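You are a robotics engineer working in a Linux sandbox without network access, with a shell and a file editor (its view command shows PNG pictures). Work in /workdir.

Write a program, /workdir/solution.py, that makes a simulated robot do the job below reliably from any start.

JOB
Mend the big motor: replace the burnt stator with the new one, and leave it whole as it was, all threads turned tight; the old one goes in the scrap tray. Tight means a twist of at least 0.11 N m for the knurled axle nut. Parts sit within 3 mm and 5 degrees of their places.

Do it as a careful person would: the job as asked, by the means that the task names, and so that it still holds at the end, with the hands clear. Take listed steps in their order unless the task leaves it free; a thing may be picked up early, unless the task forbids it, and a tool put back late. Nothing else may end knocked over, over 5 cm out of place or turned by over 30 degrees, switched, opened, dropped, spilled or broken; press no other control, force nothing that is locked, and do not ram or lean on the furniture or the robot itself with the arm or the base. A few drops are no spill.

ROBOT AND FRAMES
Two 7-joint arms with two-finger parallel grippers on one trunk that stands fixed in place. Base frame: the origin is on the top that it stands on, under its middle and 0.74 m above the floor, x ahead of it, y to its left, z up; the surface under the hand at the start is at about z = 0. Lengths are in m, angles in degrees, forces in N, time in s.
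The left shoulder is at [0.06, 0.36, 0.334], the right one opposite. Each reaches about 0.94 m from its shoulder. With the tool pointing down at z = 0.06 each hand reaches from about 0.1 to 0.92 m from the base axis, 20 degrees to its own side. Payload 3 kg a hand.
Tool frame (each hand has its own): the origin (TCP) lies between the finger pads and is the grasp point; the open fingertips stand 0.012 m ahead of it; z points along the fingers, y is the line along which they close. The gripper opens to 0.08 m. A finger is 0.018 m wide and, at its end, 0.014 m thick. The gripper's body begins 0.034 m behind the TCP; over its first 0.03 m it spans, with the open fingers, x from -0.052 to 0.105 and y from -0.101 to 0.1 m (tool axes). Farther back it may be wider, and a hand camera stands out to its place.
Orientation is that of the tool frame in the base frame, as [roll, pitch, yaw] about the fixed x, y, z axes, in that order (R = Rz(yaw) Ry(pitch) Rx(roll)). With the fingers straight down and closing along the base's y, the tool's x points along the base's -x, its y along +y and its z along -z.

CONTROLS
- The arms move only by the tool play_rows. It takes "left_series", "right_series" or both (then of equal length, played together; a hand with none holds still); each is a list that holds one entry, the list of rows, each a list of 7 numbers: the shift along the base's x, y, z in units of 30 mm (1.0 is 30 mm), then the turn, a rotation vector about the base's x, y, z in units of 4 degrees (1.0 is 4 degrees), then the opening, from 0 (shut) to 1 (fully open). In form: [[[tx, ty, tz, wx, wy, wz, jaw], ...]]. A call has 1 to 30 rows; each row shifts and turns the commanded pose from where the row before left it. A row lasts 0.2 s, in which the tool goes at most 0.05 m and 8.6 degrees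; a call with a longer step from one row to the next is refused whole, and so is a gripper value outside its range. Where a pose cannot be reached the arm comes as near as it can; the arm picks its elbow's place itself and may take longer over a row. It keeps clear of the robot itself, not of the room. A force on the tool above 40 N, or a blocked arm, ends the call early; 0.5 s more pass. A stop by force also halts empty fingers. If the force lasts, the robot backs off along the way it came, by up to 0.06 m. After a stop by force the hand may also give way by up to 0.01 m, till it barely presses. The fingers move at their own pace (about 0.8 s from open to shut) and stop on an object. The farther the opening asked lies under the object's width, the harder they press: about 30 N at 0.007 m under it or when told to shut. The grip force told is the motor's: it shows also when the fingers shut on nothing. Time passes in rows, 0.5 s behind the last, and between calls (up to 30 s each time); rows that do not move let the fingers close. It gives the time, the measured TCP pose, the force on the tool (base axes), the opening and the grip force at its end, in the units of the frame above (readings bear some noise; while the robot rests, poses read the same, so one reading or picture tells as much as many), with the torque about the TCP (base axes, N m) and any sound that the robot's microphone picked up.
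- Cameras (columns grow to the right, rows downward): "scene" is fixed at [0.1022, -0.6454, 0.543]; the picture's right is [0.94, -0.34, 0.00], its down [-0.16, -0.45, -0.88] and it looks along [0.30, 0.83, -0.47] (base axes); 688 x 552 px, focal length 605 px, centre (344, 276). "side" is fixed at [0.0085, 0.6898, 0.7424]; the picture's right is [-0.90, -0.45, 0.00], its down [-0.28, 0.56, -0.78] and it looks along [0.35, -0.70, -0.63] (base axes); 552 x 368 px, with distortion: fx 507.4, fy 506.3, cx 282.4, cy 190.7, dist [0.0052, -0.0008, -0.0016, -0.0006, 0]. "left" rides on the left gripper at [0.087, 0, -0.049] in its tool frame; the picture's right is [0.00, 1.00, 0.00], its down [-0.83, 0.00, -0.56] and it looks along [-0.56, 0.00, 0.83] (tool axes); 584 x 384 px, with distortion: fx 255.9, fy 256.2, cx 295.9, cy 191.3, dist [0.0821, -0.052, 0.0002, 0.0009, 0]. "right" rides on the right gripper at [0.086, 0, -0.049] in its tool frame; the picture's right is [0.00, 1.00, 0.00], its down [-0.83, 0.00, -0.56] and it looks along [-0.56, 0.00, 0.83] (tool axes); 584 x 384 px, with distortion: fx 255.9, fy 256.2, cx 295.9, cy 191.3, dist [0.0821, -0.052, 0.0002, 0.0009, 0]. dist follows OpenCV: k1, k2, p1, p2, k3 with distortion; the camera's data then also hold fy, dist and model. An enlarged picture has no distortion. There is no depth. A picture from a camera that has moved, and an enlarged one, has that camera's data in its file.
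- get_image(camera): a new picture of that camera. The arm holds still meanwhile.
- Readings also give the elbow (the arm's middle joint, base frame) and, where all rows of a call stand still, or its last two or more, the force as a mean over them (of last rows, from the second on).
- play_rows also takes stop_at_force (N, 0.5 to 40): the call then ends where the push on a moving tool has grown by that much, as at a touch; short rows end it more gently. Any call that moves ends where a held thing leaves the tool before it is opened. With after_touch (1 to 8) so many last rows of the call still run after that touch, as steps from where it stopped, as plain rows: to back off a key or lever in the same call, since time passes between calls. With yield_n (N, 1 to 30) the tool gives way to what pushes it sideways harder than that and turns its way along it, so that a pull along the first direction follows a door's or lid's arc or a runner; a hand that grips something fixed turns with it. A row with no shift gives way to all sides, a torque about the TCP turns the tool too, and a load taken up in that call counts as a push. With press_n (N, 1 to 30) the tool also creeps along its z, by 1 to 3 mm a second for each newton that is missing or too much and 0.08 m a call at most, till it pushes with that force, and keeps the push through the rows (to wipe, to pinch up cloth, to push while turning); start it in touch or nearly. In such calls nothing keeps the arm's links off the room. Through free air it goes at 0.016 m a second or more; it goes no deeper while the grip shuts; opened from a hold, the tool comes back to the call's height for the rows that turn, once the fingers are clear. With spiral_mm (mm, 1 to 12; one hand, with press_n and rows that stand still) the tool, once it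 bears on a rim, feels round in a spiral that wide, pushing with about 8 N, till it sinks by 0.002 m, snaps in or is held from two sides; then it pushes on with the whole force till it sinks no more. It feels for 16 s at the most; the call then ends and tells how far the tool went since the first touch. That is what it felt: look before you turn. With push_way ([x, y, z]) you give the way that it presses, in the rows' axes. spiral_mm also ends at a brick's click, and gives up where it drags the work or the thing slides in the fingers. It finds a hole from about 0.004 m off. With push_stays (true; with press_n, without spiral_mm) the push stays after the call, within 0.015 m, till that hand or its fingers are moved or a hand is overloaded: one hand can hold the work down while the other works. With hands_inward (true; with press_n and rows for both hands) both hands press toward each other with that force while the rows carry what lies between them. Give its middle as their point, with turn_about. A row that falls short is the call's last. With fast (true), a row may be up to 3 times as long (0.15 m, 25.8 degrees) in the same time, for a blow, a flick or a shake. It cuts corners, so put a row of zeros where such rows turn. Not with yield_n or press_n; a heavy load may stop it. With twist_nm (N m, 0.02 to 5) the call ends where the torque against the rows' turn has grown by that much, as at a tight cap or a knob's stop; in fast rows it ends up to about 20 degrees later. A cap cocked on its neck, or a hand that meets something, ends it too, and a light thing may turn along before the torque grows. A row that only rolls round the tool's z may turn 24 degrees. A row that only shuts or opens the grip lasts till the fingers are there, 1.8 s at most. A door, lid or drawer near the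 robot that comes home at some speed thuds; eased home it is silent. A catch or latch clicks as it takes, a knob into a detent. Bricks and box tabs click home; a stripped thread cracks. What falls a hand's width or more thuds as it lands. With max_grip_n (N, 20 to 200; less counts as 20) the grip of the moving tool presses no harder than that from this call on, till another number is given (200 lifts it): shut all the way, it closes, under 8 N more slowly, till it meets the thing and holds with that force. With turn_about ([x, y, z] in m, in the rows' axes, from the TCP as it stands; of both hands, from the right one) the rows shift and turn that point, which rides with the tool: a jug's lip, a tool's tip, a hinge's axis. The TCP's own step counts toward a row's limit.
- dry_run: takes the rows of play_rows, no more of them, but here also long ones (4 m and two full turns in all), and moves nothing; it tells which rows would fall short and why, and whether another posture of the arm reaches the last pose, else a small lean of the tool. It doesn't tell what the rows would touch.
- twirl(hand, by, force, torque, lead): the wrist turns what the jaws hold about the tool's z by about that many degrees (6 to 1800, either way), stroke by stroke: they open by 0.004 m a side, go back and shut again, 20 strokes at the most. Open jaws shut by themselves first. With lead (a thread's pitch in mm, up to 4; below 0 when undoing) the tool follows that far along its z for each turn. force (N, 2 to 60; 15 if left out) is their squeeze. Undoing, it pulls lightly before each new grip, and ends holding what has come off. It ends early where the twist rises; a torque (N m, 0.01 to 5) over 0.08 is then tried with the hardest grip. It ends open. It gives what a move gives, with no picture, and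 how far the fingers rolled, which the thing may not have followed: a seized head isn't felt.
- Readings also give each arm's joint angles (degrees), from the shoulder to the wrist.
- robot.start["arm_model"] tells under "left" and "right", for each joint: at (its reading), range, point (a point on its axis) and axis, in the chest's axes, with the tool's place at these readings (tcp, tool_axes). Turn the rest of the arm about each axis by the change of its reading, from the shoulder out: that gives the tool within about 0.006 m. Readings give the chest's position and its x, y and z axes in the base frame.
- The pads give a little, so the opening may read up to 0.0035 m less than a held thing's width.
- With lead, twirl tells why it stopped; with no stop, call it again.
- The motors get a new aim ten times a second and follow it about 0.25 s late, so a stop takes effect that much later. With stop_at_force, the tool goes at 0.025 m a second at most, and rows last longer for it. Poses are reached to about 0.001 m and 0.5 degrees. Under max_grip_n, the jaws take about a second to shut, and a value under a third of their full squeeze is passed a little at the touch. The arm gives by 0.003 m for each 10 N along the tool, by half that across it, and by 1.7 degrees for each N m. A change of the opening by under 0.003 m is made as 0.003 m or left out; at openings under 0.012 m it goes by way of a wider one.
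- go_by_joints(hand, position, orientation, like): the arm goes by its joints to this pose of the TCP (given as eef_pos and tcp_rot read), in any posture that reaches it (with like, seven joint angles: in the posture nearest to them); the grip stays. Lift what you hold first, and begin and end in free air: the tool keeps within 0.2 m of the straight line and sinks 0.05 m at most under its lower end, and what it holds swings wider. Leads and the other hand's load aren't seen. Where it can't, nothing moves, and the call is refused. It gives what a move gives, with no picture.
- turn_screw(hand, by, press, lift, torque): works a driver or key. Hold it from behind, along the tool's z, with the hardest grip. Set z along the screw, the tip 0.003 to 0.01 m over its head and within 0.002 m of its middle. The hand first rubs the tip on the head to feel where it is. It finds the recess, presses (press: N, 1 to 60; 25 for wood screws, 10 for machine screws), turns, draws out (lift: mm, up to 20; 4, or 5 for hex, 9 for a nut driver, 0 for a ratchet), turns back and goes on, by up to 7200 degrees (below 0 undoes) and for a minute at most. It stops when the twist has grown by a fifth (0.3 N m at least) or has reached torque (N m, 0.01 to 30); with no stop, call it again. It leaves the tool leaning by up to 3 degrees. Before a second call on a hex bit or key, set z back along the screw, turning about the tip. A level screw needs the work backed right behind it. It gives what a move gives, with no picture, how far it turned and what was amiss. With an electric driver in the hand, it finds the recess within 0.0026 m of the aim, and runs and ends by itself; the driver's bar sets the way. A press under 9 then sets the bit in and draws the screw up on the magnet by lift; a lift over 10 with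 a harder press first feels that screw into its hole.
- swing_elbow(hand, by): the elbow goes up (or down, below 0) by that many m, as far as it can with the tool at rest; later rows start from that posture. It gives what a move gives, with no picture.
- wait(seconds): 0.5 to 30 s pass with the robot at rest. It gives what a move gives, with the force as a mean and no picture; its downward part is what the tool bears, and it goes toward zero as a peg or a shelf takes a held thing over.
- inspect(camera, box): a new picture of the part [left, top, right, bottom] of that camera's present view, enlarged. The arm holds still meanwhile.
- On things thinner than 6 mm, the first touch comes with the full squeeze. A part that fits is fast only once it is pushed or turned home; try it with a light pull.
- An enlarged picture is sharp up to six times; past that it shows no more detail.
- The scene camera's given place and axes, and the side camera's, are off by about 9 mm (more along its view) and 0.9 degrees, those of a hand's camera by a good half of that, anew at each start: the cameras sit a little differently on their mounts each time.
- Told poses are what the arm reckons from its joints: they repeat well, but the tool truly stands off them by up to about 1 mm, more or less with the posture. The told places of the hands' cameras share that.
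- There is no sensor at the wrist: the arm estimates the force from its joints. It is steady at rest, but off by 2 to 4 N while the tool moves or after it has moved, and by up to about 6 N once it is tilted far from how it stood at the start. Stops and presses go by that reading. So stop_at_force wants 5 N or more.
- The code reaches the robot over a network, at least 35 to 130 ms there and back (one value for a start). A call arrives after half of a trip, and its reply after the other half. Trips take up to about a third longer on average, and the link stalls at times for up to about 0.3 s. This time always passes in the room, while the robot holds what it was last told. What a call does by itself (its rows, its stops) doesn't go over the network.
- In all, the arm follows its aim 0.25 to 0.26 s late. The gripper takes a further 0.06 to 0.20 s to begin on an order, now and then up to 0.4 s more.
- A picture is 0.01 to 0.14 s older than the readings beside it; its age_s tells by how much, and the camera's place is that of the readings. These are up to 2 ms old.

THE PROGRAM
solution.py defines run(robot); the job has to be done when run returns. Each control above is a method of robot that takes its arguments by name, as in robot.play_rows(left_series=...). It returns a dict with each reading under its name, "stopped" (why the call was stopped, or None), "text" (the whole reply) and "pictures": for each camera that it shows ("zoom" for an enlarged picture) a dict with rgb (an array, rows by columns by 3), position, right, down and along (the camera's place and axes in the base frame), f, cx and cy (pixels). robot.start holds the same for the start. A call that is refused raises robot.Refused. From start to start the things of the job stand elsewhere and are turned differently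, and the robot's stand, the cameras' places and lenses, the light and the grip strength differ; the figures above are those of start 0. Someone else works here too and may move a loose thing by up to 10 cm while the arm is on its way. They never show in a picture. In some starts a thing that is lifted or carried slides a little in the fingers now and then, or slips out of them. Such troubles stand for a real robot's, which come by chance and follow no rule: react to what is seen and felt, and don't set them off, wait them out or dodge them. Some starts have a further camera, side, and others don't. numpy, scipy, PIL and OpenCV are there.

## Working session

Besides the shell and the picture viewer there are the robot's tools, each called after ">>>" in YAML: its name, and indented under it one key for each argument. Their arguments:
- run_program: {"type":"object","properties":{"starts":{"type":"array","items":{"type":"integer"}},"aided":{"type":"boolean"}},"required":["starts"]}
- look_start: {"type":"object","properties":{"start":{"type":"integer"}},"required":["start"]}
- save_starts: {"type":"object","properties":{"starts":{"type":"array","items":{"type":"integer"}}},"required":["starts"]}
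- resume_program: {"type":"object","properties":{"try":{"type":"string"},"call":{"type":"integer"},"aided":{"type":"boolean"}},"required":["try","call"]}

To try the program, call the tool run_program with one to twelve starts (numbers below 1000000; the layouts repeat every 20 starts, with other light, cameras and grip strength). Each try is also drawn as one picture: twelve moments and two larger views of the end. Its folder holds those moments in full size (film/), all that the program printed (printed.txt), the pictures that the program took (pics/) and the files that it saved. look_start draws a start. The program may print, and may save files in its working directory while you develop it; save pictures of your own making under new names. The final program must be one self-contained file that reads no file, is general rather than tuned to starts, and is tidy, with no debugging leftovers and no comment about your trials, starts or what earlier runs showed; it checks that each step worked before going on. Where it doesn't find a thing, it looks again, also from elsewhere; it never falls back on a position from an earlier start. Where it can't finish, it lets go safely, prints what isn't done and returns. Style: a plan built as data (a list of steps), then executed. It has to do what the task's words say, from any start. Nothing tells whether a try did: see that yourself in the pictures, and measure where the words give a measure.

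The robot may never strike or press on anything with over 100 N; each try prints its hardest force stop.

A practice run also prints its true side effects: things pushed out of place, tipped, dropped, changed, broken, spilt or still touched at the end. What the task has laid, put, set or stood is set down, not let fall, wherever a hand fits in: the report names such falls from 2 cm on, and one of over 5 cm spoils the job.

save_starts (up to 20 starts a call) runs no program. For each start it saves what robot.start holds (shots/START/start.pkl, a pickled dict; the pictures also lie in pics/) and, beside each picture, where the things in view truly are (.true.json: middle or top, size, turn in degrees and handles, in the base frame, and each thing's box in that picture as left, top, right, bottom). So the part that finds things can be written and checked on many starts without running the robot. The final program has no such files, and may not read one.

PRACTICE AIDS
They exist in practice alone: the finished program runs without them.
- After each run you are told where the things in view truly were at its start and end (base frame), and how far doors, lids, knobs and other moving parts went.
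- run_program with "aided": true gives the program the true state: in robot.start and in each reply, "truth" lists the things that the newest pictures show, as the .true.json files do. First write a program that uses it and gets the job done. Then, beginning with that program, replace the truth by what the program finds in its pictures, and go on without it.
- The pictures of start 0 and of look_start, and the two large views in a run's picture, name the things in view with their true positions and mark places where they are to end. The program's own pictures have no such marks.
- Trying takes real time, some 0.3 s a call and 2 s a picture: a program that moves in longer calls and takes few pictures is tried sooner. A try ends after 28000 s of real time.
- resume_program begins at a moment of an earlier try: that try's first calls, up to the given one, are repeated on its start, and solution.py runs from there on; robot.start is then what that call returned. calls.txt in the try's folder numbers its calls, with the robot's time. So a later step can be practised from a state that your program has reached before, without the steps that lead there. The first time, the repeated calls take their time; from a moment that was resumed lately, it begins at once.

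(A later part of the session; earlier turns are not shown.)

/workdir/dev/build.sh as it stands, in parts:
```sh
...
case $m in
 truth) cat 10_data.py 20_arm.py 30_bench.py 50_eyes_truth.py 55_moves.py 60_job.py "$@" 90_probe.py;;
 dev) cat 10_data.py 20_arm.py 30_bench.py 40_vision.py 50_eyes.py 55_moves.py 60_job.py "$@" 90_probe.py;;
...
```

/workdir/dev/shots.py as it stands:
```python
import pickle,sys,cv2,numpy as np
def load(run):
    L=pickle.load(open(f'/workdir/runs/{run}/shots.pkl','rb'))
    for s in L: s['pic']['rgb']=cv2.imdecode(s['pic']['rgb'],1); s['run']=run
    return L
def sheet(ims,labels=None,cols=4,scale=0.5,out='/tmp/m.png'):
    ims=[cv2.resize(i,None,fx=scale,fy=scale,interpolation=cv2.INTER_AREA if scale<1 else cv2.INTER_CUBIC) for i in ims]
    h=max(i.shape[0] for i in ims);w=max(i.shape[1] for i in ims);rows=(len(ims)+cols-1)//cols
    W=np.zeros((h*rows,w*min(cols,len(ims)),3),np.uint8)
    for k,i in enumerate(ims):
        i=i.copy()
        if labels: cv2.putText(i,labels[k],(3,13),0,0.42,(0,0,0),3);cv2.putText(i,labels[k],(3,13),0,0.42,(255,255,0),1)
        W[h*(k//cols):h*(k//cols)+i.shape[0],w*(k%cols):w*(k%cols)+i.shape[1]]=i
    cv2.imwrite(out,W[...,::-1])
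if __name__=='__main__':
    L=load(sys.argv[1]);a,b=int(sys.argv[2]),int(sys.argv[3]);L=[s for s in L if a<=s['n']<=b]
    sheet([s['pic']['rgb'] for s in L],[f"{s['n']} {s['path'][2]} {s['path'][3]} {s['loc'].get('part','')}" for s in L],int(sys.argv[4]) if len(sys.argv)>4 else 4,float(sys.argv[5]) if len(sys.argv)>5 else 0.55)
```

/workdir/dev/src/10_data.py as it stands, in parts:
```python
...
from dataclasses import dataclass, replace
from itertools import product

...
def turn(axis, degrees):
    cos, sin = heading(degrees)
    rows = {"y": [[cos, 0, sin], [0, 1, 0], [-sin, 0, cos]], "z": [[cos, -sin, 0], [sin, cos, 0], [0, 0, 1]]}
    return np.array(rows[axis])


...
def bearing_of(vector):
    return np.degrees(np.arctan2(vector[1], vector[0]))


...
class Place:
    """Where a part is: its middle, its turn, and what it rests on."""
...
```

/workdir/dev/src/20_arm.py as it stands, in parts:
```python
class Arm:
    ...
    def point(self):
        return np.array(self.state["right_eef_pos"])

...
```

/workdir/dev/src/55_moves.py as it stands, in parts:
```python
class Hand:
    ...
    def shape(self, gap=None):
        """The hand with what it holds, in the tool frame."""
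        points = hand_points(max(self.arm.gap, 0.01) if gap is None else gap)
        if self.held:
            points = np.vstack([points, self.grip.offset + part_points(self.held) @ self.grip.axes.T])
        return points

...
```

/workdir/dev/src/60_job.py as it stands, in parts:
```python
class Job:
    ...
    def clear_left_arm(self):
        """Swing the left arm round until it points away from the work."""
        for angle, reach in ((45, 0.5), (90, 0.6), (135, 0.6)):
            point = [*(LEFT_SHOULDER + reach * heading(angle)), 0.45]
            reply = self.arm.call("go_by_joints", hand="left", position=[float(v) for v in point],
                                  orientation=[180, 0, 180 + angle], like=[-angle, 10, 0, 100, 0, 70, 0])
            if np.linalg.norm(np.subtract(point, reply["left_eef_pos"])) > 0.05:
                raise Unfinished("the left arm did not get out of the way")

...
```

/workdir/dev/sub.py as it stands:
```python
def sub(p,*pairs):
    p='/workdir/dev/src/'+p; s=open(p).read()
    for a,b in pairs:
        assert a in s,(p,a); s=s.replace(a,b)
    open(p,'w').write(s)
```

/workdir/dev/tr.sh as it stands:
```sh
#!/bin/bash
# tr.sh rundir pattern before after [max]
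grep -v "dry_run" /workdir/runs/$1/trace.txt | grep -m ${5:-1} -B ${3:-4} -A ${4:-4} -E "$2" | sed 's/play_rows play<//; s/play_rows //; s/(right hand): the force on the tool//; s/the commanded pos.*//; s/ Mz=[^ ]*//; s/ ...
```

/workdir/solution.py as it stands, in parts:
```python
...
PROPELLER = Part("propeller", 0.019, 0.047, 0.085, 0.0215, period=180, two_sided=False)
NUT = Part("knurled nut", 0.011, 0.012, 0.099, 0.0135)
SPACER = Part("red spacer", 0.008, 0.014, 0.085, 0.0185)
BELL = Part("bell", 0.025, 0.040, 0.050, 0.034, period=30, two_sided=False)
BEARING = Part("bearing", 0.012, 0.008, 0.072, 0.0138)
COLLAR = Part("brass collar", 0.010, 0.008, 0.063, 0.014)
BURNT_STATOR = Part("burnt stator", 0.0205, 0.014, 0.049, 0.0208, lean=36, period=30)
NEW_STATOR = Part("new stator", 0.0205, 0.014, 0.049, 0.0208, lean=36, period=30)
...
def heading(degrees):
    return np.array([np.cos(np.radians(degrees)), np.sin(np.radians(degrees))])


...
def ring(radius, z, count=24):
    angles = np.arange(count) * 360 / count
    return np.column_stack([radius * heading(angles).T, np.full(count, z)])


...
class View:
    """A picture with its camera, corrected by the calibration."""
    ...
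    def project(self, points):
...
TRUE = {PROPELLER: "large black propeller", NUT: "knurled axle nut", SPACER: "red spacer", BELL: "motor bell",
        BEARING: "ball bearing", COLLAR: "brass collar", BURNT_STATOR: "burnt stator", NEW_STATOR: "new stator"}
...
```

>>> run_program:
  starts: [21,22,24,27,28,29,30,34,37,35]
  aided: true

```text
start 21: the program ran to its end; ended at 808 s after 388 calls; force stops 0; side effects: none; picture: runs/028_start21/film.png
truly, at the start (base frame, m): new stator middle [0.31, -0.095, 0.007], turned 17.0 degrees; motor bell middle [0.291, 0.078, 0.07], turned -90.0 degrees; large black propeller middle [0.291, 0.077, 0.108], turned -90.0 degrees; lift scrap top [0.173, -0.12, 0.004], turned -106.0 degrees; motor leaflet middle [0.59, -0.021, 0.133], turned -95.0 degrees
truly, at the end (base frame, m): new stator middle [0.291, 0.077, 0.056], turned 60.0 degrees; motor bell middle [0.291, 0.077, 0.07], turned -30.0 degrees; large black propeller middle [0.291, 0.077, 0.108], turned -91.0 degrees; burnt stator middle [0.173, -0.12, 0.011], turned -107.0 degrees; lift scrap top [0.173, -0.12, 0.004], turned -106.0 degrees; motor leaflet middle [0.59, -0.021, 0.133], turned -95.0 degrees; scrap tray middle [0.173, -0.12, 0.014], turned -106.0 degrees
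10 burnt stator: it slipped out of the fingers
calls 388, pictures 63, real 296 s, cpu 11 s

start 22: the program ran to its end; ended at 837 s after 426 calls; force stops 0; side effects: none; picture: runs/028_start22/film.png
truly, at the start (base frame, m): new stator middle [0.273, 0.089, 0.007], turned -86.0 degrees; motor bell middle [0.291, 0.228, 0.07], turned -90.0 degrees; large black propeller middle [0.291, 0.228, 0.108], turned -90.0 degrees; lift scrap top [0.368, 0.02, 0.004], turned -90.0 degrees; motor leaflet middle [0.491, 0.321, 0.133], turned -99.0 degrees; scrap tray middle [0.368, 0.02, 0.014], turned -90.0 degrees
truly, at the end (base frame, m): new stator middle [0.291, 0.227, 0.056], turned -60.0 degrees; motor bell middle [0.291, 0.227, 0.07], turned -120.0 degrees; large black propeller middle [0.291, 0.227, 0.108], turned -91.0 degrees; burnt stator middle [0.368, 0.021, 0.011], turned -130.0 degrees; lift scrap top [0.368, 0.02, 0.004], turned -90.0 degrees; motor leaflet middle [0.491, 0.321, 0.133], turned -99.0 degrees; scrap tray middle [0.368, 0.02, 0.014], turned -90.0 degrees
6 HEARD ['heard: thud'] call 93
6 red spacer: it slipped out of the fingers
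14 bell: it slipped out of the fingers
calls 426, pictures 70, real 321 s, cpu 12 s

start 24: the program ran to its end; ended at 799 s after 377 calls; force stops 0; side effects: none; picture: runs/028_start24/film.png
truly, at the start (base frame, m): new stator middle [0.374, 0.044, 0.007], turned 27.0 degrees; motor bell middle [0.291, 0.178, 0.07], turned -90.0 degrees; large black propeller middle [0.291, 0.178, 0.108], turned -90.0 degrees; lift scrap top [0.19, 0.036, 0.004], turned 67.0 degrees; motor leaflet middle [0.574, 0.272, 0.133], turned -97.0 degrees; scrap tray middle [0.19, 0.036, 0.014], turned 67.0 degrees
truly, at the end (base frame, m): new stator middle [0.291, 0.177, 0.056], turned -151.0 degrees; motor bell middle [0.291, 0.178, 0.07], turned -90.0 degrees; large black propeller middle [0.291, 0.178, 0.108], turned -90.0 degrees; burnt stator middle [0.19, 0.036, 0.011], turned -113.0 degrees; lift scrap top [0.19, 0.036, 0.004], turned 67.0 degrees; scrap tray middle [0.19, 0.036, 0.014], turned 67.0 degrees; motor leaflet middle [0.574, 0.272, 0.133], turned -97.0 degrees
calls 377, pictures 60, real 308 s, cpu 11 s

start 27: the program ran to its end; ended at 812 s after 406 calls; force stops 0; side effects: none; picture: runs/028_start27/film.png
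truly, at the start (base frame, m): new stator middle [0.246, 0.199, 0.007], turned -68.0 degrees; motor bell middle [0.291, 0.078, 0.07], turned -90.0 degrees; large black propeller middle [0.291, 0.077, 0.108], turned -90.0 degrees; lift scrap top [0.291, -0.17, 0.004], turned 78.0 degrees; motor leaflet middle [0.561, 0.057, 0.133], turned -110.0 degrees
truly, at the end (base frame, m): new stator middle [0.291, 0.077, 0.056], turned 0.0 degrees; motor bell middle [0.291, 0.077, 0.07], turned -89.0 degrees; large black propeller middle [0.29, 0.077, 0.108], turned -90.0 degrees; burnt stator middle [0.29, -0.171, 0.011], turned -102.0 degrees; lift scrap top [0.291, -0.17, 0.004], turned 78.0 degrees; motor leaflet middle [0.561, 0.057, 0.133], turned -110.0 degrees; scrap tray middle [0.291, -0.17, 0.014], turned 78.0 degrees
15 HEARD ['heard: thud'] call 294
15 red spacer: it slipped out of the fingers
calls 406, pictures 67, real 302 s, cpu 11 s

start 28: the program ran to its end; ended at 810 s after 368 calls; force stops 0; side effects: none; picture: runs/028_start28/film.png
truly, at the start (base frame, m): new stator middle [0.214, 0.053, 0.007], turned 58.0 degrees; motor bell middle [0.241, 0.228, 0.07], turned -90.0 degrees; large black propeller middle [0.241, 0.228, 0.108], turned -90.0 degrees; lift scrap top [0.188, -0.075, 0.004], turned -75.0 degrees; motor leaflet middle [0.506, 0.091, 0.133], turned -107.0 degrees
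truly, at the end (base frame, m): new stator middle [0.241, 0.228, 0.056], turned 30.0 degrees; motor bell middle [0.24, 0.228, 0.07], turned -60.0 degrees; large black propeller middle [0.24, 0.228, 0.108], turned -90.0 degrees; burnt stator middle [0.188, -0.075, 0.011], turned -86.0 degrees; lift scrap top [0.188, -0.075, 0.004], turned -75.0 degrees; motor leaflet middle [0.506, 0.091, 0.133], turned -107.0 degrees; scrap tray middle [0.188, -0.075, 0.014], turned -75.0 degrees
calls 368, pictures 59, real 312 s, cpu 10 s

start 29: the program ran to its end; ended at 771 s after 371 calls; force stops 1, the hardest at 40 N; side effects: none; picture: runs/028_start29/film.png
truly, at the start (base frame, m): new stator middle [0.133, 0.058, 0.007], turned 41.0 degrees; motor bell middle [0.241, 0.128, 0.07], turned -90.0 degrees; large black propeller middle [0.241, 0.127, 0.108], turned -90.0 degrees; lift scrap top [0.294, -0.111, 0.004], turned 75.0 degrees; motor leaflet middle [0.543, 0.171, 0.133], turned -85.0 degrees; scrap tray middle [0.294, -0.111, 0.014], turned 75.0 degrees
truly, at the end (base frame, m): new stator middle [0.241, 0.128, 0.056], turned 91.0 degrees; motor bell middle [0.241, 0.127, 0.07], turned -180.0 degrees; large black propeller middle [0.241, 0.127, 0.108], turned -90.0 degrees; burnt stator middle [0.294, -0.111, 0.011], turned -175.0 degrees; lift scrap top [0.294, -0.111, 0.004], turned 75.0 degrees; motor leaflet middle [0.543, 0.171, 0.133], turned -85.0 degrees; scrap tray middle [0.294, -0.111, 0.014], turned 75.0 degrees
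calls 371, pictures 60, real 290 s, cpu 10 s

start 30: the program ran to its end; ended at 790 s after 391 calls; force stops 0; side effects: none; picture: runs/028_start30/film.png
truly, at the start (base frame, m): new stator middle [0.197, 0.014, 0.007], turned 17.0 degrees; motor bell middle [0.241, 0.128, 0.07], turned -90.0 degrees; large black propeller middle [0.241, 0.127, 0.108], turned -90.0 degrees; lift scrap top [0.339, -0.14, 0.004], turned -79.0 degrees; motor leaflet middle [0.52, 0.211, 0.133], turned -81.0 degrees; scrap tray middle [0.339, -0.14, 0.014], turned -79.0 degrees
truly, at the end (base frame, m): new stator middle [0.241, 0.128, 0.056], turned 30.0 degrees; motor bell middle [0.241, 0.127, 0.07], turned -90.0 degrees; large black propeller middle [0.241, 0.127, 0.108], turned -90.0 degrees; burnt stator middle [0.338, -0.139, 0.011], turned -149.0 degrees; lift scrap top [0.339, -0.14, 0.004], turned -79.0 degrees; motor leaflet middle [0.52, 0.211, 0.133], turned -81.0 degrees; scrap tray middle [0.339, -0.14, 0.014], turned -79.0 degrees
12 brass collar: the fingers shut to 0.0000 m
calls 391, pictures 64, real 302 s, cpu 10 s

start 34: the program ran to its end; ended at 1147 s after 410 calls; force stops 0; side effects: none; picture: runs/028_start34/film.png
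truly, at the start (base frame, m): new stator middle [0.186, 0.064, 0.007], turned -61.0 degrees; motor bell middle [0.191, 0.228, 0.07], turned -90.0 degrees; large black propeller middle [0.191, 0.227, 0.108], turned -90.0 degrees; lift scrap top [0.237, -0.051, 0.004], turned -107.0 degrees; motor leaflet middle [0.412, 0.321, 0.133], turned -76.0 degrees
truly, at the end (base frame, m): new stator middle [0.191, 0.227, 0.056], turned -119.0 degrees; motor bell middle [0.191, 0.228, 0.07], turned -180.0 degrees; large black propeller middle [0.191, 0.228, 0.108], turned -90.0 degrees; burnt stator middle [0.237, -0.05, 0.011], turned -107.0 degrees; lift scrap top [0.237, -0.051, 0.004], turned -107.0 degrees; motor leaflet middle [0.412, 0.321, 0.133], turned -76.0 degrees; scrap tray middle [0.237, -0.051, 0.014], turned -107.0 degrees
11 SLID [-0.0094  0.0007  0.0132] 0
11 new stator: it slipped out of the fingers
16 knurled nut: it slipped out of the fingers
calls 410, pictures 65, real 400 s, cpu 10 s

start 37: the program ran to its end; ended at 841 s after 414 calls; force stops 0; side effects: none; picture: runs/028_start37/film.png
truly, at the start (base frame, m): new stator middle [0.124, 0.126, 0.007], turned -16.0 degrees; motor bell middle [0.291, 0.278, 0.07], turned -90.0 degrees; large black propeller middle [0.291, 0.278, 0.108], turned -90.0 degrees; lift scrap top [0.234, 0.033, 0.004], turned 158.0 degrees; motor leaflet middle [0.595, 0.194, 0.133], turned -90.0 degrees
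truly, at the end (base frame, m): new stator middle [0.291, 0.278, 0.056], turned -30.0 degrees; motor bell middle [0.291, 0.277, 0.07], turned -90.0 degrees; large black propeller middle [0.291, 0.277, 0.108], turned -90.0 degrees; burnt stator middle [0.235, 0.035, 0.011], turned 103.0 degrees; lift scrap top [0.234, 0.033, 0.004], turned 158.0 degrees; motor leaflet middle [0.595, 0.194, 0.133], turned -90.0 degrees; scrap tray middle [0.234, 0.033, 0.014], turned 158.0 degrees
4 propeller: it slipped out of the fingers
16 SLID [-0.0006 -0.0001  0.0073] 5
16 SLID [ 0.0007 -0.0006  0.0005] 4
calls 414, pictures 67, real 315 s, cpu 13 s

start 35: the program ran to its end; ended at 782 s after 363 calls; force stops 0; side effects: none; picture: runs/028_start35/film.png
truly, at the start (base frame, m): new stator middle [0.124, -0.051, 0.007], turned 111.0 degrees; motor bell middle [0.291, 0.128, 0.07], turned -90.0 degrees; large black propeller middle [0.291, 0.127, 0.108], turned -90.0 degrees; lift scrap top [0.268, -0.135, 0.004], turned -125.0 degrees; motor leaflet middle [0.547, 0.033, 0.133], turned -74.0 degrees; scrap tray middle [0.268, -0.135, 0.014], turned -125.0 degrees
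truly, at the end (base frame, m): new stator middle [0.291, 0.127, 0.056], turned -179.0 degrees; motor bell middle [0.291, 0.127, 0.07], turned -59.0 degrees; large black propeller middle [0.291, 0.127, 0.108], turned -90.0 degrees; burnt stator middle [0.268, -0.135, 0.011], turned -125.0 degrees; lift scrap top [0.268, -0.135, 0.004], turned -125.0 degrees; motor leaflet middle [0.547, 0.033, 0.133], turned -74.0 degrees; scrap tray middle [0.268, -0.135, 0.014], turned -125.0 degrees
calls 363, pictures 60, real 295 s, cpu 10 s
```

```bash
cd /workdir; grep -h "pull \|twist on" runs/028_*/log.txt | tr '\n' ';' | tr -s ' ' | cut -c1-1100; echo; grep -c snap runs/028_*/trace.txt | tr '\n' ' '; echo; dev/tr.sh 028_start29 "passed its" 1 1; dev/tr.sh 028_start30 "shut_on.*gap=0.0 " 4 5; dev/tr.sh 028_start21 "snap" 2 1
```

```text
step 4: pull off the propeller; twist on the nut: 0.18 N m; .pull 30 0.0005000000000000004 [1.8, 2.8, -13.7];step 4: pull off the propeller; twist on the nut: 0.17 N m; .pull 30 0.0005000000000000004 [0.6, 1.1, -7.1];step 4: pull off the propeller; twist on the nut: 0.38 N m; .pull 30 0.0005000000000000004 [-1.3, -1.1, -9.1];step 4: pull off the propeller; twist on the nut: 0.17 N m; .pull 30 0.0005000000000000004 [2.1, 2.8, -12.9];step 4: pull off the propeller; twist on the nut: 0.15 N m; .pull 30 0.0005000000000000004 [0.9, -0.3, -8.9];step 4: pull off the propeller; twist on the nut: 0.21 N m; .pull 30 0.0005000000000000004 [1.9, 2.0, -13.3];step 4: pull off the propeller; twist on the nut: 0.24 N m; .pull 30 0.0007999999999999952 [1.3, 4.3, -8.1];step 4: pull off the propeller; twist on the nut: 0.18 N m; .pull 30 0.0006000000000000033 [-1.4, 1.0, -8.2];step 4: pull off the propeller; twist on the nut: 0.19 N m; .pull 30 0.0005000000000000004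 [1.7, -0.3, -10.0];step 4: pull off the propeller; twist on the nut: 0.19 N m; .pull 30 0.0005999999999999894 [0.5, -1.0, -8.4];

runs/028_start21/trace.txt:1 runs/028_start22/trace.txt:1 runs/028_start24/trace.txt:1 runs/028_start27/trace.txt:1 runs/028_start28/trace.txt:1 runs/028_start29/trace.txt:1 runs/028_start30/trace.txt:1 runs/028_start34/trace.txt:1 runs/028_start35/trace.txt:1 runs/028_start37/trace.txt:1 
 244 t= 472.6 feel<slide_down<mount p=[0.241,0.1279,0.12] r=[-180.0,0.0,-89.8] F=[3.2,-1.2,-0.4] gap=0.0223 g=36.9 q=[16,26,51,131,-34,36,3] row 5 changed by as much as was asked; 
 245 t= 475.8 stand<press<slide_down<mount p=[0.2409,0.1269,0.0856] r=[179.9,0.0,-89.8] F=[2.4,-2.3,-0.5] gap=0.0223 g=37.6 q=[21,30,45,130,-40,33,7] row 5 passed its limit at 40 N (the readings are from after the 
 246 t= 477.1 feel<slide_down<mount p=[0.2412,0.1271,0.0856] r=[179.9,0.0,-89.8] F=[1.8,-2.2,-1.4] gap=0.0223 g=37.2 q=[21,30,45,130,-40,33,7] row 2 changed by as much as was asked; 
 210 inspect 
 211 t= 428.4 stand<set_gap<lower_round<reach_round p=[0.1433,0.0671,0.0701] r=[-179.8,-0.1,-114.9] F=[-1.0,0.6,0.0] gap=0.0358 g=0.1 q=[38,18,34,147,-30,20,36] 
 212 t= 429.9 move<lower_round<reach_round p=[0.1428,0.067,0.0302] r=[179.8,0.1,-114.9] F=[-1.1,-0.7,1.9] gap=0.0358 g=0.0 q=[46,24,25,145,-40,15,43] 
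 213 t= 431.9 feel<lower_round<reach_round p=[0.1428,0.067,0.0142] r=[179.8,0.1,-114.9] F=[-0.5,0.3,0.9] gap=0.0358 g=0.2 q=[49,27,21,143,-43,14,46] 
 214 t= 433.4 stand<set_gap<shut_on<fetch p=[0.1428,0.067,0.0141] r=[179.9,0.2,-114.9] F=[-0.4,0.2,0.9] gap=0.0 g=30.4 q=[49,27,21,143,-43,14,46] 
 215 t= 435.0 stand<set_gap<back_off<bring p=[0.1428,0.067,0.0141] r=[179.8,0.2,-114.9] F=[-0.5,0.3,0.9] gap=0.0358 g=0.1 q=[49,27,21,143,-43,14,46] 
 216 t= 441.5 feel<back_off<bring p=[0.1426,0.0669,0.1342] r=[179.9,0.2,-114.9] F=[0.6,0.3,2.4] gap=0.0358 g=0.0 q=[28,4,48,150,-7,27,19] 
 217 t= 442.7 feel<back_off<bring p=[0.1425,0.0671,0.1459] r=[179.9,0.2,-114.9] F=[0.2,1.9,1.6] gap=0.0358 g=0.1 q=[28,1,50,150,-2,28,15] 
 220 t= 444.6 move<travel<hover_over p=[0.1428,0.0667,0.0709] r=[179.9,0.0,-114.9] F=[0.5,-0.6,2.8] gap=0.0358 g=0.1 q=[38,17,35,147,-30,20,36] 
 221 inspect 
 371 t= 783.0 stand<set_gap<push_home<put_on p=[0.2911,0.0776,0.1517] r=[-179.8,-0.2,-90.0] F=[1.3,1.2,0.4] gap=0.0 g=29.7 q=[23,10,38,138,-12,34,-18] 
 372 t= 784.6 feel<push_home<put_on p=[0.2911,0.078,0.1457] r=[-179.8,-0.2,-90.0] F=[0.1,1.5,0.2] gap=0.0 g=29.7 q=[23,11,37,138,-13,33,-18] 
 373 t= 787.4 feel<push_home<put_on p=[0.2917,0.0787,0.1446] r=[-179.8,0.1,-89.9] F=[-0.5,0.2,0.0] gap=0.0 g=29.9 q=[23,12,37,138,-13,32,-18] row 11 changed by as much as was asked; 
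 374 t= 788.8 move<push_home<put_on p=[0.2912,0.0782,0.1586] r=[-179.8,0.1,-89.9] F=[0.9,0.4,-1.8] gap=0.0 g=29.3 q=[22,9,38,138,-10,34,-20] 
```

```bash
cd /workdir/dev; python3 - <<'E'
from shots import *
import glob,os
ims=[];lab=[]
for r in ['028_start21','028_start22','028_start27','028_start29','028_start34','028_start37','025_start6','028_start35']:
    L=[s for s in load(r) if 'survey' in s['path']]
    for s in L: ims.append(s['pic']['rgb']);lab.append(r[4:]+' '+str(s['n']))
sheet(ims,lab,4,0.62)
E
```

```text
(no output)
```

View /tmp/m.png

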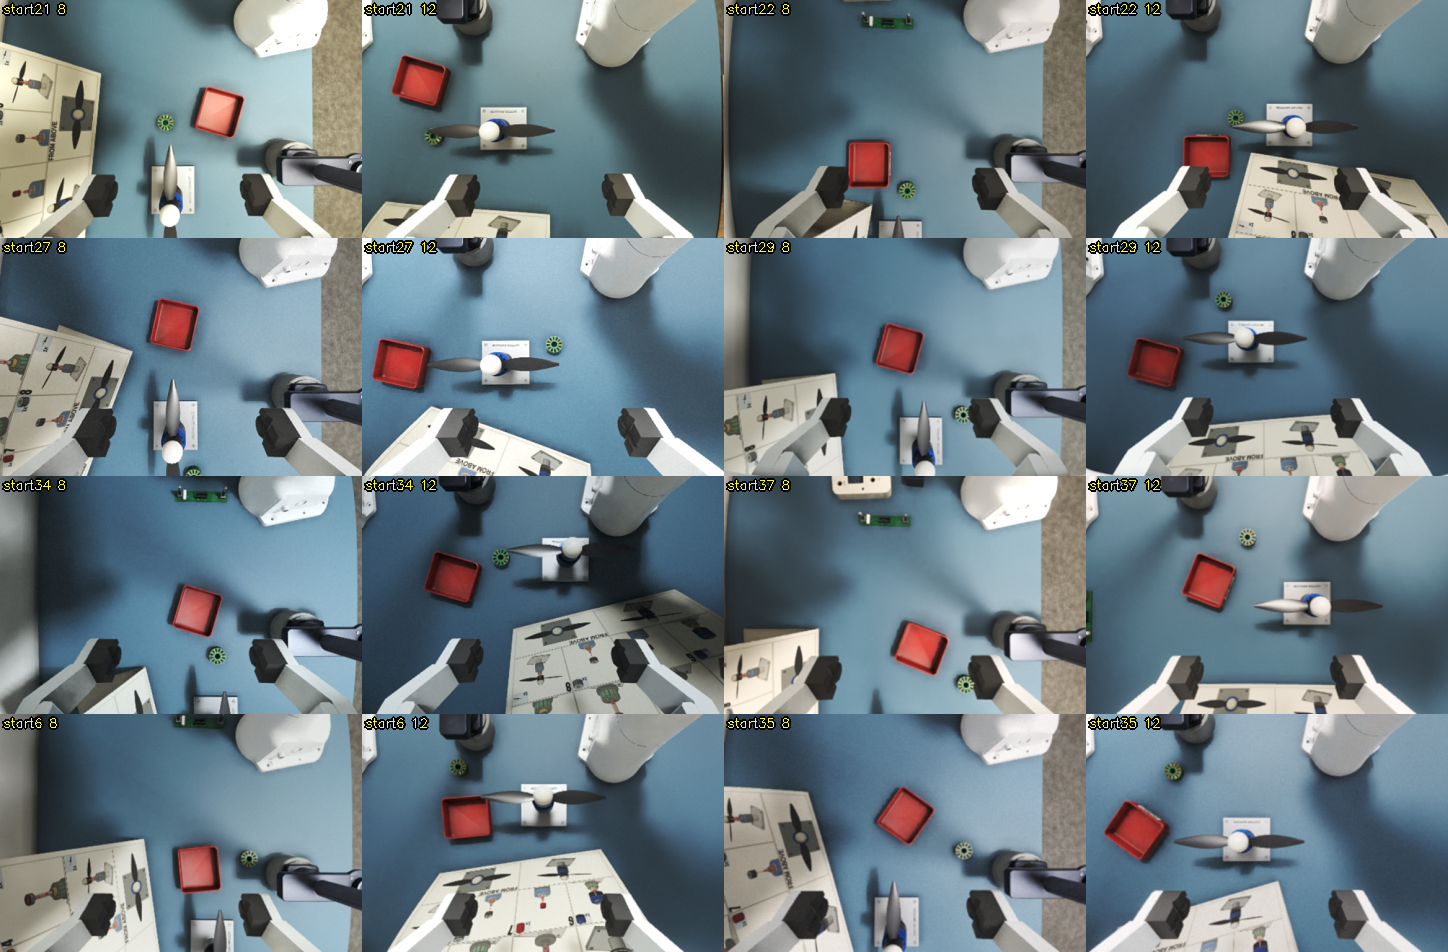

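```bash
cd /workdir/dev; python3 - <<'E'
from shots import *
ims=[];lab=[]
for r in ['028_start34','028_start21']:
    L=[s for s in load(r) if 'calibrate' in s['path']]
    for s in L: ims.append(s['pic']['rgb']);lab.append(r[4:]+' '+str(s['n']))
sheet(ims,lab,3,0.8)
E
```

```text
(no output)
```

View /tmp/m.png

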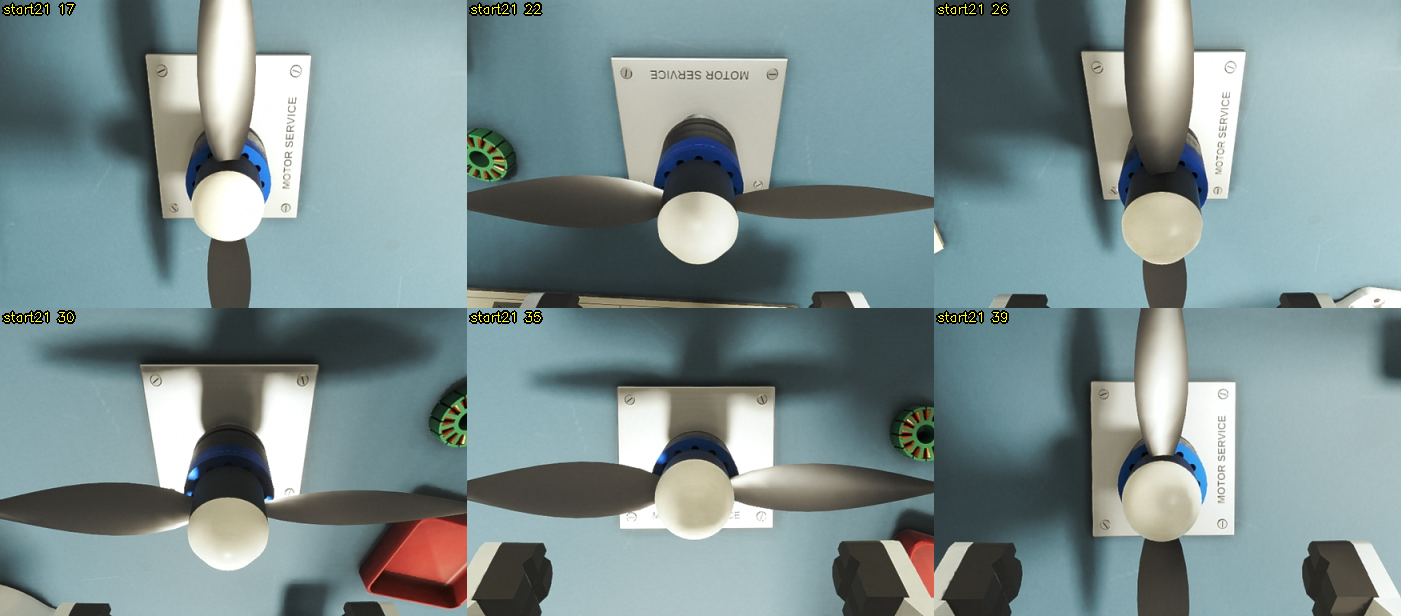

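```bash
cd /workdir/dev; cat > data.py <<'E'
import glob,os,pickle,numpy as np,cv2
from shots import load,sheet
def runs(pat=('024','025','028')):
    return sorted(os.path.basename(d) for p in pat for d in glob.glob(f'/workdir/runs/{p}_start*') if os.path.exists(d+'/shots.pkl'))
def truth(s): return {t['name']:t for t in (s['truth'] or [])}
def true_axle(L):
    for s in L:
        t=truth(s).get('motor bell')
        if t: return np.array([round((t['centre'][0]-0.041)/0.05)*0.05+0.041, round((t['centre'][1]-0.0275)/0.05)*0.05+0.0275])
E
python3 - <<'E'
import sys; sys.path.insert(0,'/workdir')
from solution import *
from data import *
from collections import defaultdict
S=defaultdict(list)
def add(k,v,pts):
    p=np.round(v.project(pts)).astype(int); ok=(p>=0).all(1)&(p<[584,384]).all(1)
    if ok.sum()>4:
        c=v.rgb[p[ok,1],p[ok,0]].astype(float)+8; L=np.log(c)
        S[k].append(np.median(np.c_[L[:,0]-L[:,1],L[:,2]-L[:,1],c.max(1)-8],0))
for r in runs():
    L=load(r); ax=true_axle(L)
    for s in L:
        v=View(s['pic'],np.zeros(6)); T=truth(s); part=s['loc'].get('part')
        if 'calibrate' in s['path']:
            add('plate',v,np.array([*ax,0])+ring(0.045,0.008)); add('dome',v,np.array([*ax,0])+ring(0.006,0.128))
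        if 'measure' in s['path']:
            P=[p for p in TRUE if p.name==part][0]; t=T.get(TRUE[P])
            if not t or t['tilt']>2: continue
            c=np.array(t['centre']); rr={NUT:.008,SPACER:.0065,BELL:.0165,BEARING:.0085,COLLAR:.009,NEW_STATOR:.017,BURNT_STATOR:.017,PROPELLER:.008}[P]
            add(part,v,c+ring(rr,P.height/2-(0.005 if P is BELL else 0)))
            if c[2]<0.03: 
                for a in range(0,360,90): add('table',v,c*[1,1,0]+[*(0.012+P.radius)*heading(a),0]+ring(0.003,0))
        if 'survey' in s['path'] and 'lift scrap' in T: add('tray',v,np.array(T['lift scrap']['top'])+ring(0.025,0))
        if 'survey' in s['path']: add('tablew',v,np.array([*ax,0])+ring(0.16,0))
for k,a in S.items():
    a=np.array(a); print(f'{k:13s}',len(a),*[np.percentile(a[:,j],[1,10,50,90,99]).round(2 if j<2 else 0) for j in range(3)])
E
```

```text
tray          56 [0.36 0.57 0.93 1.08 1.15] [-0.17 -0.15 -0.08 -0.04 -0.01] [114. 144. 186. 210. 235.]
tablew        56 [-0.31 -0.28 -0.23 -0.18 -0.01] [-0.03  0.03  0.09  0.13  0.18] [101. 118. 150. 170. 179.]
plate         141 [-0.05 -0.01  0.    0.04  0.07] [-0.09 -0.06 -0.01  0.01  0.03] [133. 162. 199. 228. 249.]
dome          141 [-0.04 -0.    0.02  0.05  0.1 ] [-0.17 -0.13 -0.06 -0.01  0.02] [145. 173. 208. 246. 255.]
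propeller     88 [-0.04 -0.02  0.02  0.06  0.1 ] [-0.19 -0.16 -0.06 -0.01  0.03] [ 48.  55. 176. 206. 238.]
table         2766 [-0.69 -0.32 -0.24  0.03  1.04] [-0.5  -0.03  0.09  0.16  0.84] [ 21.  62. 138. 184. 246.]
knurled nut   101 [-0.31 -0.21 -0.05  0.03  0.08] [-0.14 -0.07  0.02  0.13  0.31] [ 44.  74. 124. 230. 252.]
red spacer    86 [-0.31 -0.23  0.58  1.39  1.56] [-0.25 -0.1   0.02  0.12  0.16] [ 42.  62. 133. 174. 197.]
bell          120 [-0.81 -0.73 -0.6  -0.35 -0.04] [0.08 0.33 0.62 0.81 0.83] [ 76. 102. 148. 235. 253.]
bearing       86 [-0.34 -0.26  0.    0.37  1.35] [-0.16 -0.1  -0.01  0.15  0.18] [ 50.  85. 119. 165. 243.]
brass collar  88 [-0.33 -0.23  0.    0.17  0.33] [-0.85 -0.58 -0.07  0.13  0.17] [ 29.  33.  65. 135. 199.]
burnt stator  381 [-0.    0.03  0.06  0.15  0.18] [-0.17 -0.14 -0.09 -0.03  0.  ] [ 26.  30.  59.  92. 103.]
new stator    63 [-0.54 -0.53 -0.46  0.    0.6 ] [-0.58 -0.37 -0.29 -0.27 -0.25] [ 52.  76. 136. 151. 162.]
```

```bash
cd /workdir/dev; cat > src/40_vision.py <<'E'


class View:
    """A picture with its camera, whose place and axes are corrected by the calibration."""

    def __init__(self, picture, correction):
        self.picture = picture
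        self.frame = np.array(picture["rgb"].shape[1::-1])
        self.aim(correction)

    def aim(self, correction):
        axes = np.array([self.picture[name] for name in ("right", "down", "along")]).T
        self.position = self.picture["position"] + axes @ correction[:3]
        self.axes = axes @ Rotation.from_rotvec(correction[3:]).as_matrix()

    def project(self, points):
        seen = (points - self.position) @ self.axes
        depth = np.maximum(seen[..., 2], 1e-3)
        x, y = seen[..., 0] / depth, seen[..., 1] / depth
        if "dist" in self.picture:
            k1, k2, p1, p2, k3 = self.picture["dist"]
            r2 = np.minimum(x * x + y * y, 2.0)
            gain = 1 + r2 * (k1 + r2 * (k2 + r2 * k3))
            x, y = (x * gain + 2 * p1 * x * y + p2 * (r2 + 2 * x * x),
                    y * gain + 2 * p2 * x * y + p1 * (r2 + 2 * y * y))
        f = self.picture["f"]
        return np.stack([self.picture["cx"] + f * x, self.picture["cy"] + self.picture.get("fy", f) * y], -1) - 0.5

    def scale(self, point):
        """Pixels to the metre at a point."""
        return self.picture["f"] / max(0.03, (point - self.position) @ self.axes[:, 2])

    def normals(self, points, tangents):
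        """The picture's directions across edges."""
        along = self.project(points + 0.0005 * tangents) - self.project(points)
        return along[:, ::-1] * [-1, 1] / (np.linalg.norm(along, axis=1, keepdims=True) + 1e-9)

    def read(self, image, points, *layer):
        """An image's values where the points show; 0 outside the picture."""
        pixels = np.rint(self.project(points)).astype(int)
        within = np.clip(pixels, 0, self.frame - 1)
        return image[(*layer, within[..., 1], within[..., 0])] * (within == pixels).all(axis=-1)

    @cached_property
    def light(self):
        return np.log(cv2.GaussianBlur(self.picture["rgb"].astype(np.float32), (0, 0), 0.9) + 12)

    @cached_property
    def colours(self):
        """A mask for each colour that the things have."""
        red, green, blue = np.moveaxis(self.light, -1, 0)
        reddish, bluish, value = red - green, blue - green, np.exp(self.light.max(axis=-1)) - 12
        table = (bluish - reddish > 0.14) & (reddish < -0.08) & (bluish > -0.08) & (bluish < 0.3)
        plain = ~table & (abs(reddish) < 0.22) & (abs(bluish + 0.06) < 0.22)
        masks = dict(table=table, pale=plain & (value > 90), dark=~table & (value < 105) & (plain | (value < 45)),
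                     red=(reddish > 0.3) & (reddish + 1.3 * bluish > 0), green=(reddish < -0.15) & (bluish < -0.12),
                     yellow=(bluish < -0.3) & (reddish > -0.1) & (reddish + 1.3 * bluish < 0),
                     blue=(bluish > 0.3) & (reddish < -0.25))
        return {name: mask.astype(np.float32) for name, mask in masks.items()}

    def edge_maps(self, blur):
        """How clear an edge there is at each pixel, for each of 12 directions across it."""
        light = cv2.GaussianBlur(self.light, (0, 0), blur)
        dx, dy = (cv2.Sobel(light, -1, *order) * np.hypot(blur, 0.9) / 8 for order in ((1, 0), (0, 1)))
        xx, xy, yy = (dx * dx).mean(axis=-1), (dx * dy).mean(axis=-1), (dy * dy).mean(axis=-1)
        across = np.sqrt(np.abs([xx * c * c + 2 * xy * c * s + yy * s * s for c, s in heading(np.arange(12) * 15).T]))
        clear = np.maximum(across - 1.5 * np.roll(across, 6, axis=0), 0).astype(np.float32)
        return clear / (clear + 0.035)

    def edge_score(self, maps, points, tangents, shifts):
        """How well the edges show in the picture, at each of the shifts."""
        direction = np.rint(bearing_of(self.normals(points + shifts.mean(axis=0), tangents).T) / 15).astype(int) % 12
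        return self.read(maps, points + shifts[:, None], direction).mean(axis=1)

    def edges_near(self, points, tangents, reach, shade=None):
        """The clearest edge within reach pixels of each point: its pixel, normal and weight.

        With shade, a mix of the three colours, only a fall of that shade along the normal counts.
        """
        pixels, normals = self.project(points), self.normals(points, tangents)
        steps = np.arange(-reach - 0.5, reach + 0.6, 0.25)
        lines = (pixels[:, None] + steps[:, None] * normals[:, None]).astype(np.float32)
        profile = sum(cv2.remap(self.light, lines + np.float32(aside * normals[:, None, ::-1] * [-1, 1]), None,
                                cv2.INTER_LINEAR, borderMode=cv2.BORDER_REPLICATE) for aside in (-1.5, 0, 1.5)) / 3
        change, steps = profile[:, :-4] - profile[:, 4:], steps[2:-2]
        strength = np.linalg.norm(change, axis=-1) / 3 ** 0.5 if shade is None else np.maximum(change @ shade, 0)
        best = np.argmax(strength * np.exp(-0.7 * (steps / reach) ** 2), axis=1)
        found, strength = pixels + steps[best, None] * normals, strength[np.arange(len(best)), best]
        usable = ((found > 2) & (found < self.frame - 3)).all(axis=1) & (abs(steps[best]) < reach - 0.3)
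        return found, normals, usable * strength / (strength + 0.02)


def fit_edges(views, edges_of, start, spread, reaches, shade=None):
    """Adjust parameters till the edges that they predict lie on those in the pictures.

    edges_of(view, parameters, chosen_at) gives points and tangents; spread says how far each
    parameter is expected to be off. Gives the parameters and the share of edge points that fit.
    """
    values = start = np.array(start, float)
    for reach in reaches:
        found = [view.edges_near(*edges_of(view, values, values), reach, shade) for view in views]
        weights = np.concatenate([weight for *_, weight in found])

        def misses(steps, chosen_at=values):
            return np.concatenate([((view.project(edges_of(view, start + steps * spread, chosen_at)[0]) - pixels)
                                    * normals).sum(axis=1) for view, (pixels, normals, _) in zip(views, found)])

        def residuals(steps):
            miss = misses(steps) / (0.25 * reach)
            return np.concatenate([weights * np.sign(miss) * np.sqrt(np.log1p(miss ** 2)), steps])

        steps = least_squares(residuals, (values - start) / spread, max_nfev=12).x
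        share = np.mean((abs(misses(steps)) < 0.5 * reach) & (weights > 0.4))
        values = start + steps * spread
    return values, share


def rectangle(place, half, z, count=24):
    """Points and tangents of a level rectangle's edges, whose normals in a picture point outward."""
    points, tangents = [], []
    for quarter in range(4):
        axes = turn("z", place.yaw + 90 * quarter)
        along = np.linspace(-1, 1, count) * (half[1 - quarter % 2] - 0.007)
        points += [axes @ [half[quarter % 2], y, z] for y in along]
        tangents += [axes[:, 1]] * count
    return np.array(points) + place.centre, np.array(tangents)
E
python3 - <<'E'
from sub import sub
sub('10_data.py',("from itertools","from functools import cached_property\nfrom itertools"))
E
cat > lib.py <<'E'
import os
src=''.join(open('/workdir/dev/src/'+f).read() for f in ['10_data.py','20_arm.py','30_bench.py','40_vision.py','50_eyes.py','55_moves.py','60_job.py'] if os.path.exists('/workdir/dev/src/'+f))
open('/tmp/lib_all.py','w').write(src)
exec(compile(src,'/tmp/lib_all.py','exec'))
from data import *
np.set_printoptions(precision=4,suppress=True,linewidth=180)
TRUE = {PROPELLER: "large black propeller", NUT: "knurled axle nut", SPACER: "red spacer", BELL: "motor bell",
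        BEARING: "ball bearing", COLLAR: "brass collar", BURNT_STATOR: "burnt stator", NEW_STATOR: "new stator"}
BYNAME={p.name:p for p in TRUE}
def draw(v,pts,im=None,col=(255,0,255),k=1):
    im=cv2.resize(v.picture['rgb'],None,fx=k,fy=k,interpolation=cv2.INTER_CUBIC) if im is None else im
    for p in v.project(pts): cv2.circle(im,tuple(int(round(c*8)) for c in (p+.5)*k-.5),6,col,-1,cv2.LINE_AA,3)
    return im
E
cat > t_cal.py <<'E'
from lib import *
out={}
for r in runs():
    L=load(r); ax=true_axle(L)
    views=[View(s['pic'],np.zeros(6)) for s in L if 'calibrate' in s['path']]
    if len(views)<3: print(r,len(views)); continue
    def edges(view,v,_):
        view.aim(v[3:9]); return rectangle(Place(np.array([v[0],v[1],0]),v[2]),(v[9],v[10]),v[11])
    st=[*(ax+[.004,-.004]),0,0,0,0,0,0,0,.055,.06,.008]
    sp=np.array([.01,.01,2,.006,.006,.01,.01,.01,.01,1e-6,1e-6,1e-6])
    v,sh=fit_edges(views,edges,st,sp,(36,20,10,5),np.array([1,0,-1.]))
    sp[9:]=.002
    v2,sh2=fit_edges(views,edges,v,sp,(3,2,2))
    print(r[2:],len(views),round(sh,2),round(sh2,2),(1000*(v2[:2]-ax)).round(1),v2[2].round(1),(1000*v2[3:6]).round(1),np.degrees(v2[6:9]).round(2),(1000*v2[9:]).round(1))
E
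time python3 t_cal.py
```

```text
4_start0 6 0.75 0.8 [0.6 0.1] 0.1 [ 2.6 -1.3 -4.5] [-0.4   0.8  -0.23] [55.2 59.9  7.3]
4_start1 6 0.74 0.77 [0.7 1.5] 0.1 [ 0.8  0.5 14.3] [0.7  0.07 0.16] [55.4 60.   6.8]
4_start11 6 0.75 0.81 [-0.7 -0. ] -0.0 [-0.4 -1.1  1.4] [ 0.16 -0.25  0.01] [55.1 59.8  6.8]
024_start14 0
4_start17 5 0.75 0.81 [ 0.9 -0. ] -0.1 [-1.5 -5.2  4.7] [ 0.77 -0.42  0.62] [55.3 60.   7. ]
4_start2 5 0.75 0.8 [-0.3 -0. ] 0.0 [0.2 1.1 3.2] [0.38 0.08 0.06] [55.1 59.9  6. ]
4_start3 6 0.75 0.8 [-1.  -0.6] 0.2 [0.4 0.6 7.2] [-0.    0.02 -0.33] [55.  59.5  6.7]
4_start4 6 0.74 0.79 [-0.1 -1.3] 0.0 [-4.1 -0.5 13.2] [-0.24  0.09 -0.22] [55.  59.6  7.9]
4_start5 6 0.75 0.81 [-0.1 -0.1] 0.1 [ 5.7 -2.1  0. ] [-0.17 -0.04 -0.13] [55.1 59.7  7.2]
4_start6 5 0.74 0.81 [ 0.3 -0.4] -0.1 [ 4.7 -4.1 -5.4] [ 0.63 -0.2  -0.2 ] [55.2 59.8  7.2]
4_start8 5 0.74 0.79 [-0.7  0.3] -0.0 [4.6 1.2 9. ] [-0.32 -0.04  0.25] [55.1 59.8  7. ]
4_start9 6 0.76 0.8 [0.2 0.8] -0.1 [-3.8  5.4 -2.8] [-0.25  0.39 -0.27] [55.2 59.7  7.2]
5_start0 6 0.75 0.81 [0.7 0.3] -0.1 [ 3.2 -1.9 -4.1] [-0.49  0.65 -0.14] [55.1 59.7  7.2]
025_start14 0
5_start17 5 0.75 0.81 [ 0.9 -0.1] -0.1 [-1.  -4.6  5.2] [ 0.87 -0.54  0.54] [55.  59.7  7.5]
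5_start3 6 0.74 0.8 [-1.1 -0.6] 0.3 [0.7 0.9 6.7] [ 0.1   0.01 -0.43] [55.2 59.7  6.5]
5_start5 6 0.76 0.81 [-0.  -0.2] -0.1 [ 6.  -1.7  0. ] [-0.1  -0.11 -0.03] [55.1 59.7  7.4]
5_start6 5 0.74 0.8 [ 0.3 -0.3] -0.1 [ 3.7 -4.7 -4.5] [ 0.56 -0.   -0.2 ] [55.1 59.6  6.7]
8_start21 6 0.76 0.81 [0.8 1.6] 0.3 [ 1.4 -2.2 -5. ] [ 0.56  0.74 -0.23] [55.1 59.6  6.4]
8_start22 5 0.75 0.8 [0.7 0.3] -0.1 [-2.   2.  -3.3] [-0.01 -0.22 -0.34] [54.9 59.5  6.7]
8_start24 6 0.77 0.79 [0.8 0.1] 0.0 [-0.5 -9.2 -0.7] [-0.63 -0.38 -0.05] [55.1 59.7  6.1]
8_start27 6 0.75 0.76 [0.1 0.5] 0.1 [-1.7  4.3  8.5] [0.22 0.04 0.2 ] [55.3 60.   5.7]
8_start28 5 0.76 0.81 [-0.5 -1. ] -0.0 [-2.   3.7 -3.6] [-0.31  0.19 -0.09] [54.9 59.5  6.1]
8_start29 6 0.76 0.8 [0.9 0.8] 0.1 [-0.   4.6 -8.8] [-0.18 -0.69 -0.22] [55.4 60.1  5.4]
8_start30 6 0.77 0.81 [-0.2 -0. ] -0.0 [ 0.6  2.8 -7.7] [-0.49 -0.31  0.5 ] [55.2 59.8  5.6]
028_start34 0
8_start35 6 0.75 0.79 [-0.8  0.6] 0.1 [ 5.6 -0.4  8.2] [-0.34  0.06 -0.02] [55.  59.6  6.8]
8_start37 5 0.75 0.82 [0.6 0.6] 0.0 [ 1.4 -4.5 -0.7] [-0.17  0.08  0.16] [55.1 59.7  7.1]
real	0m30.109s
user	0m29.996s
sys	0m0.223s
```

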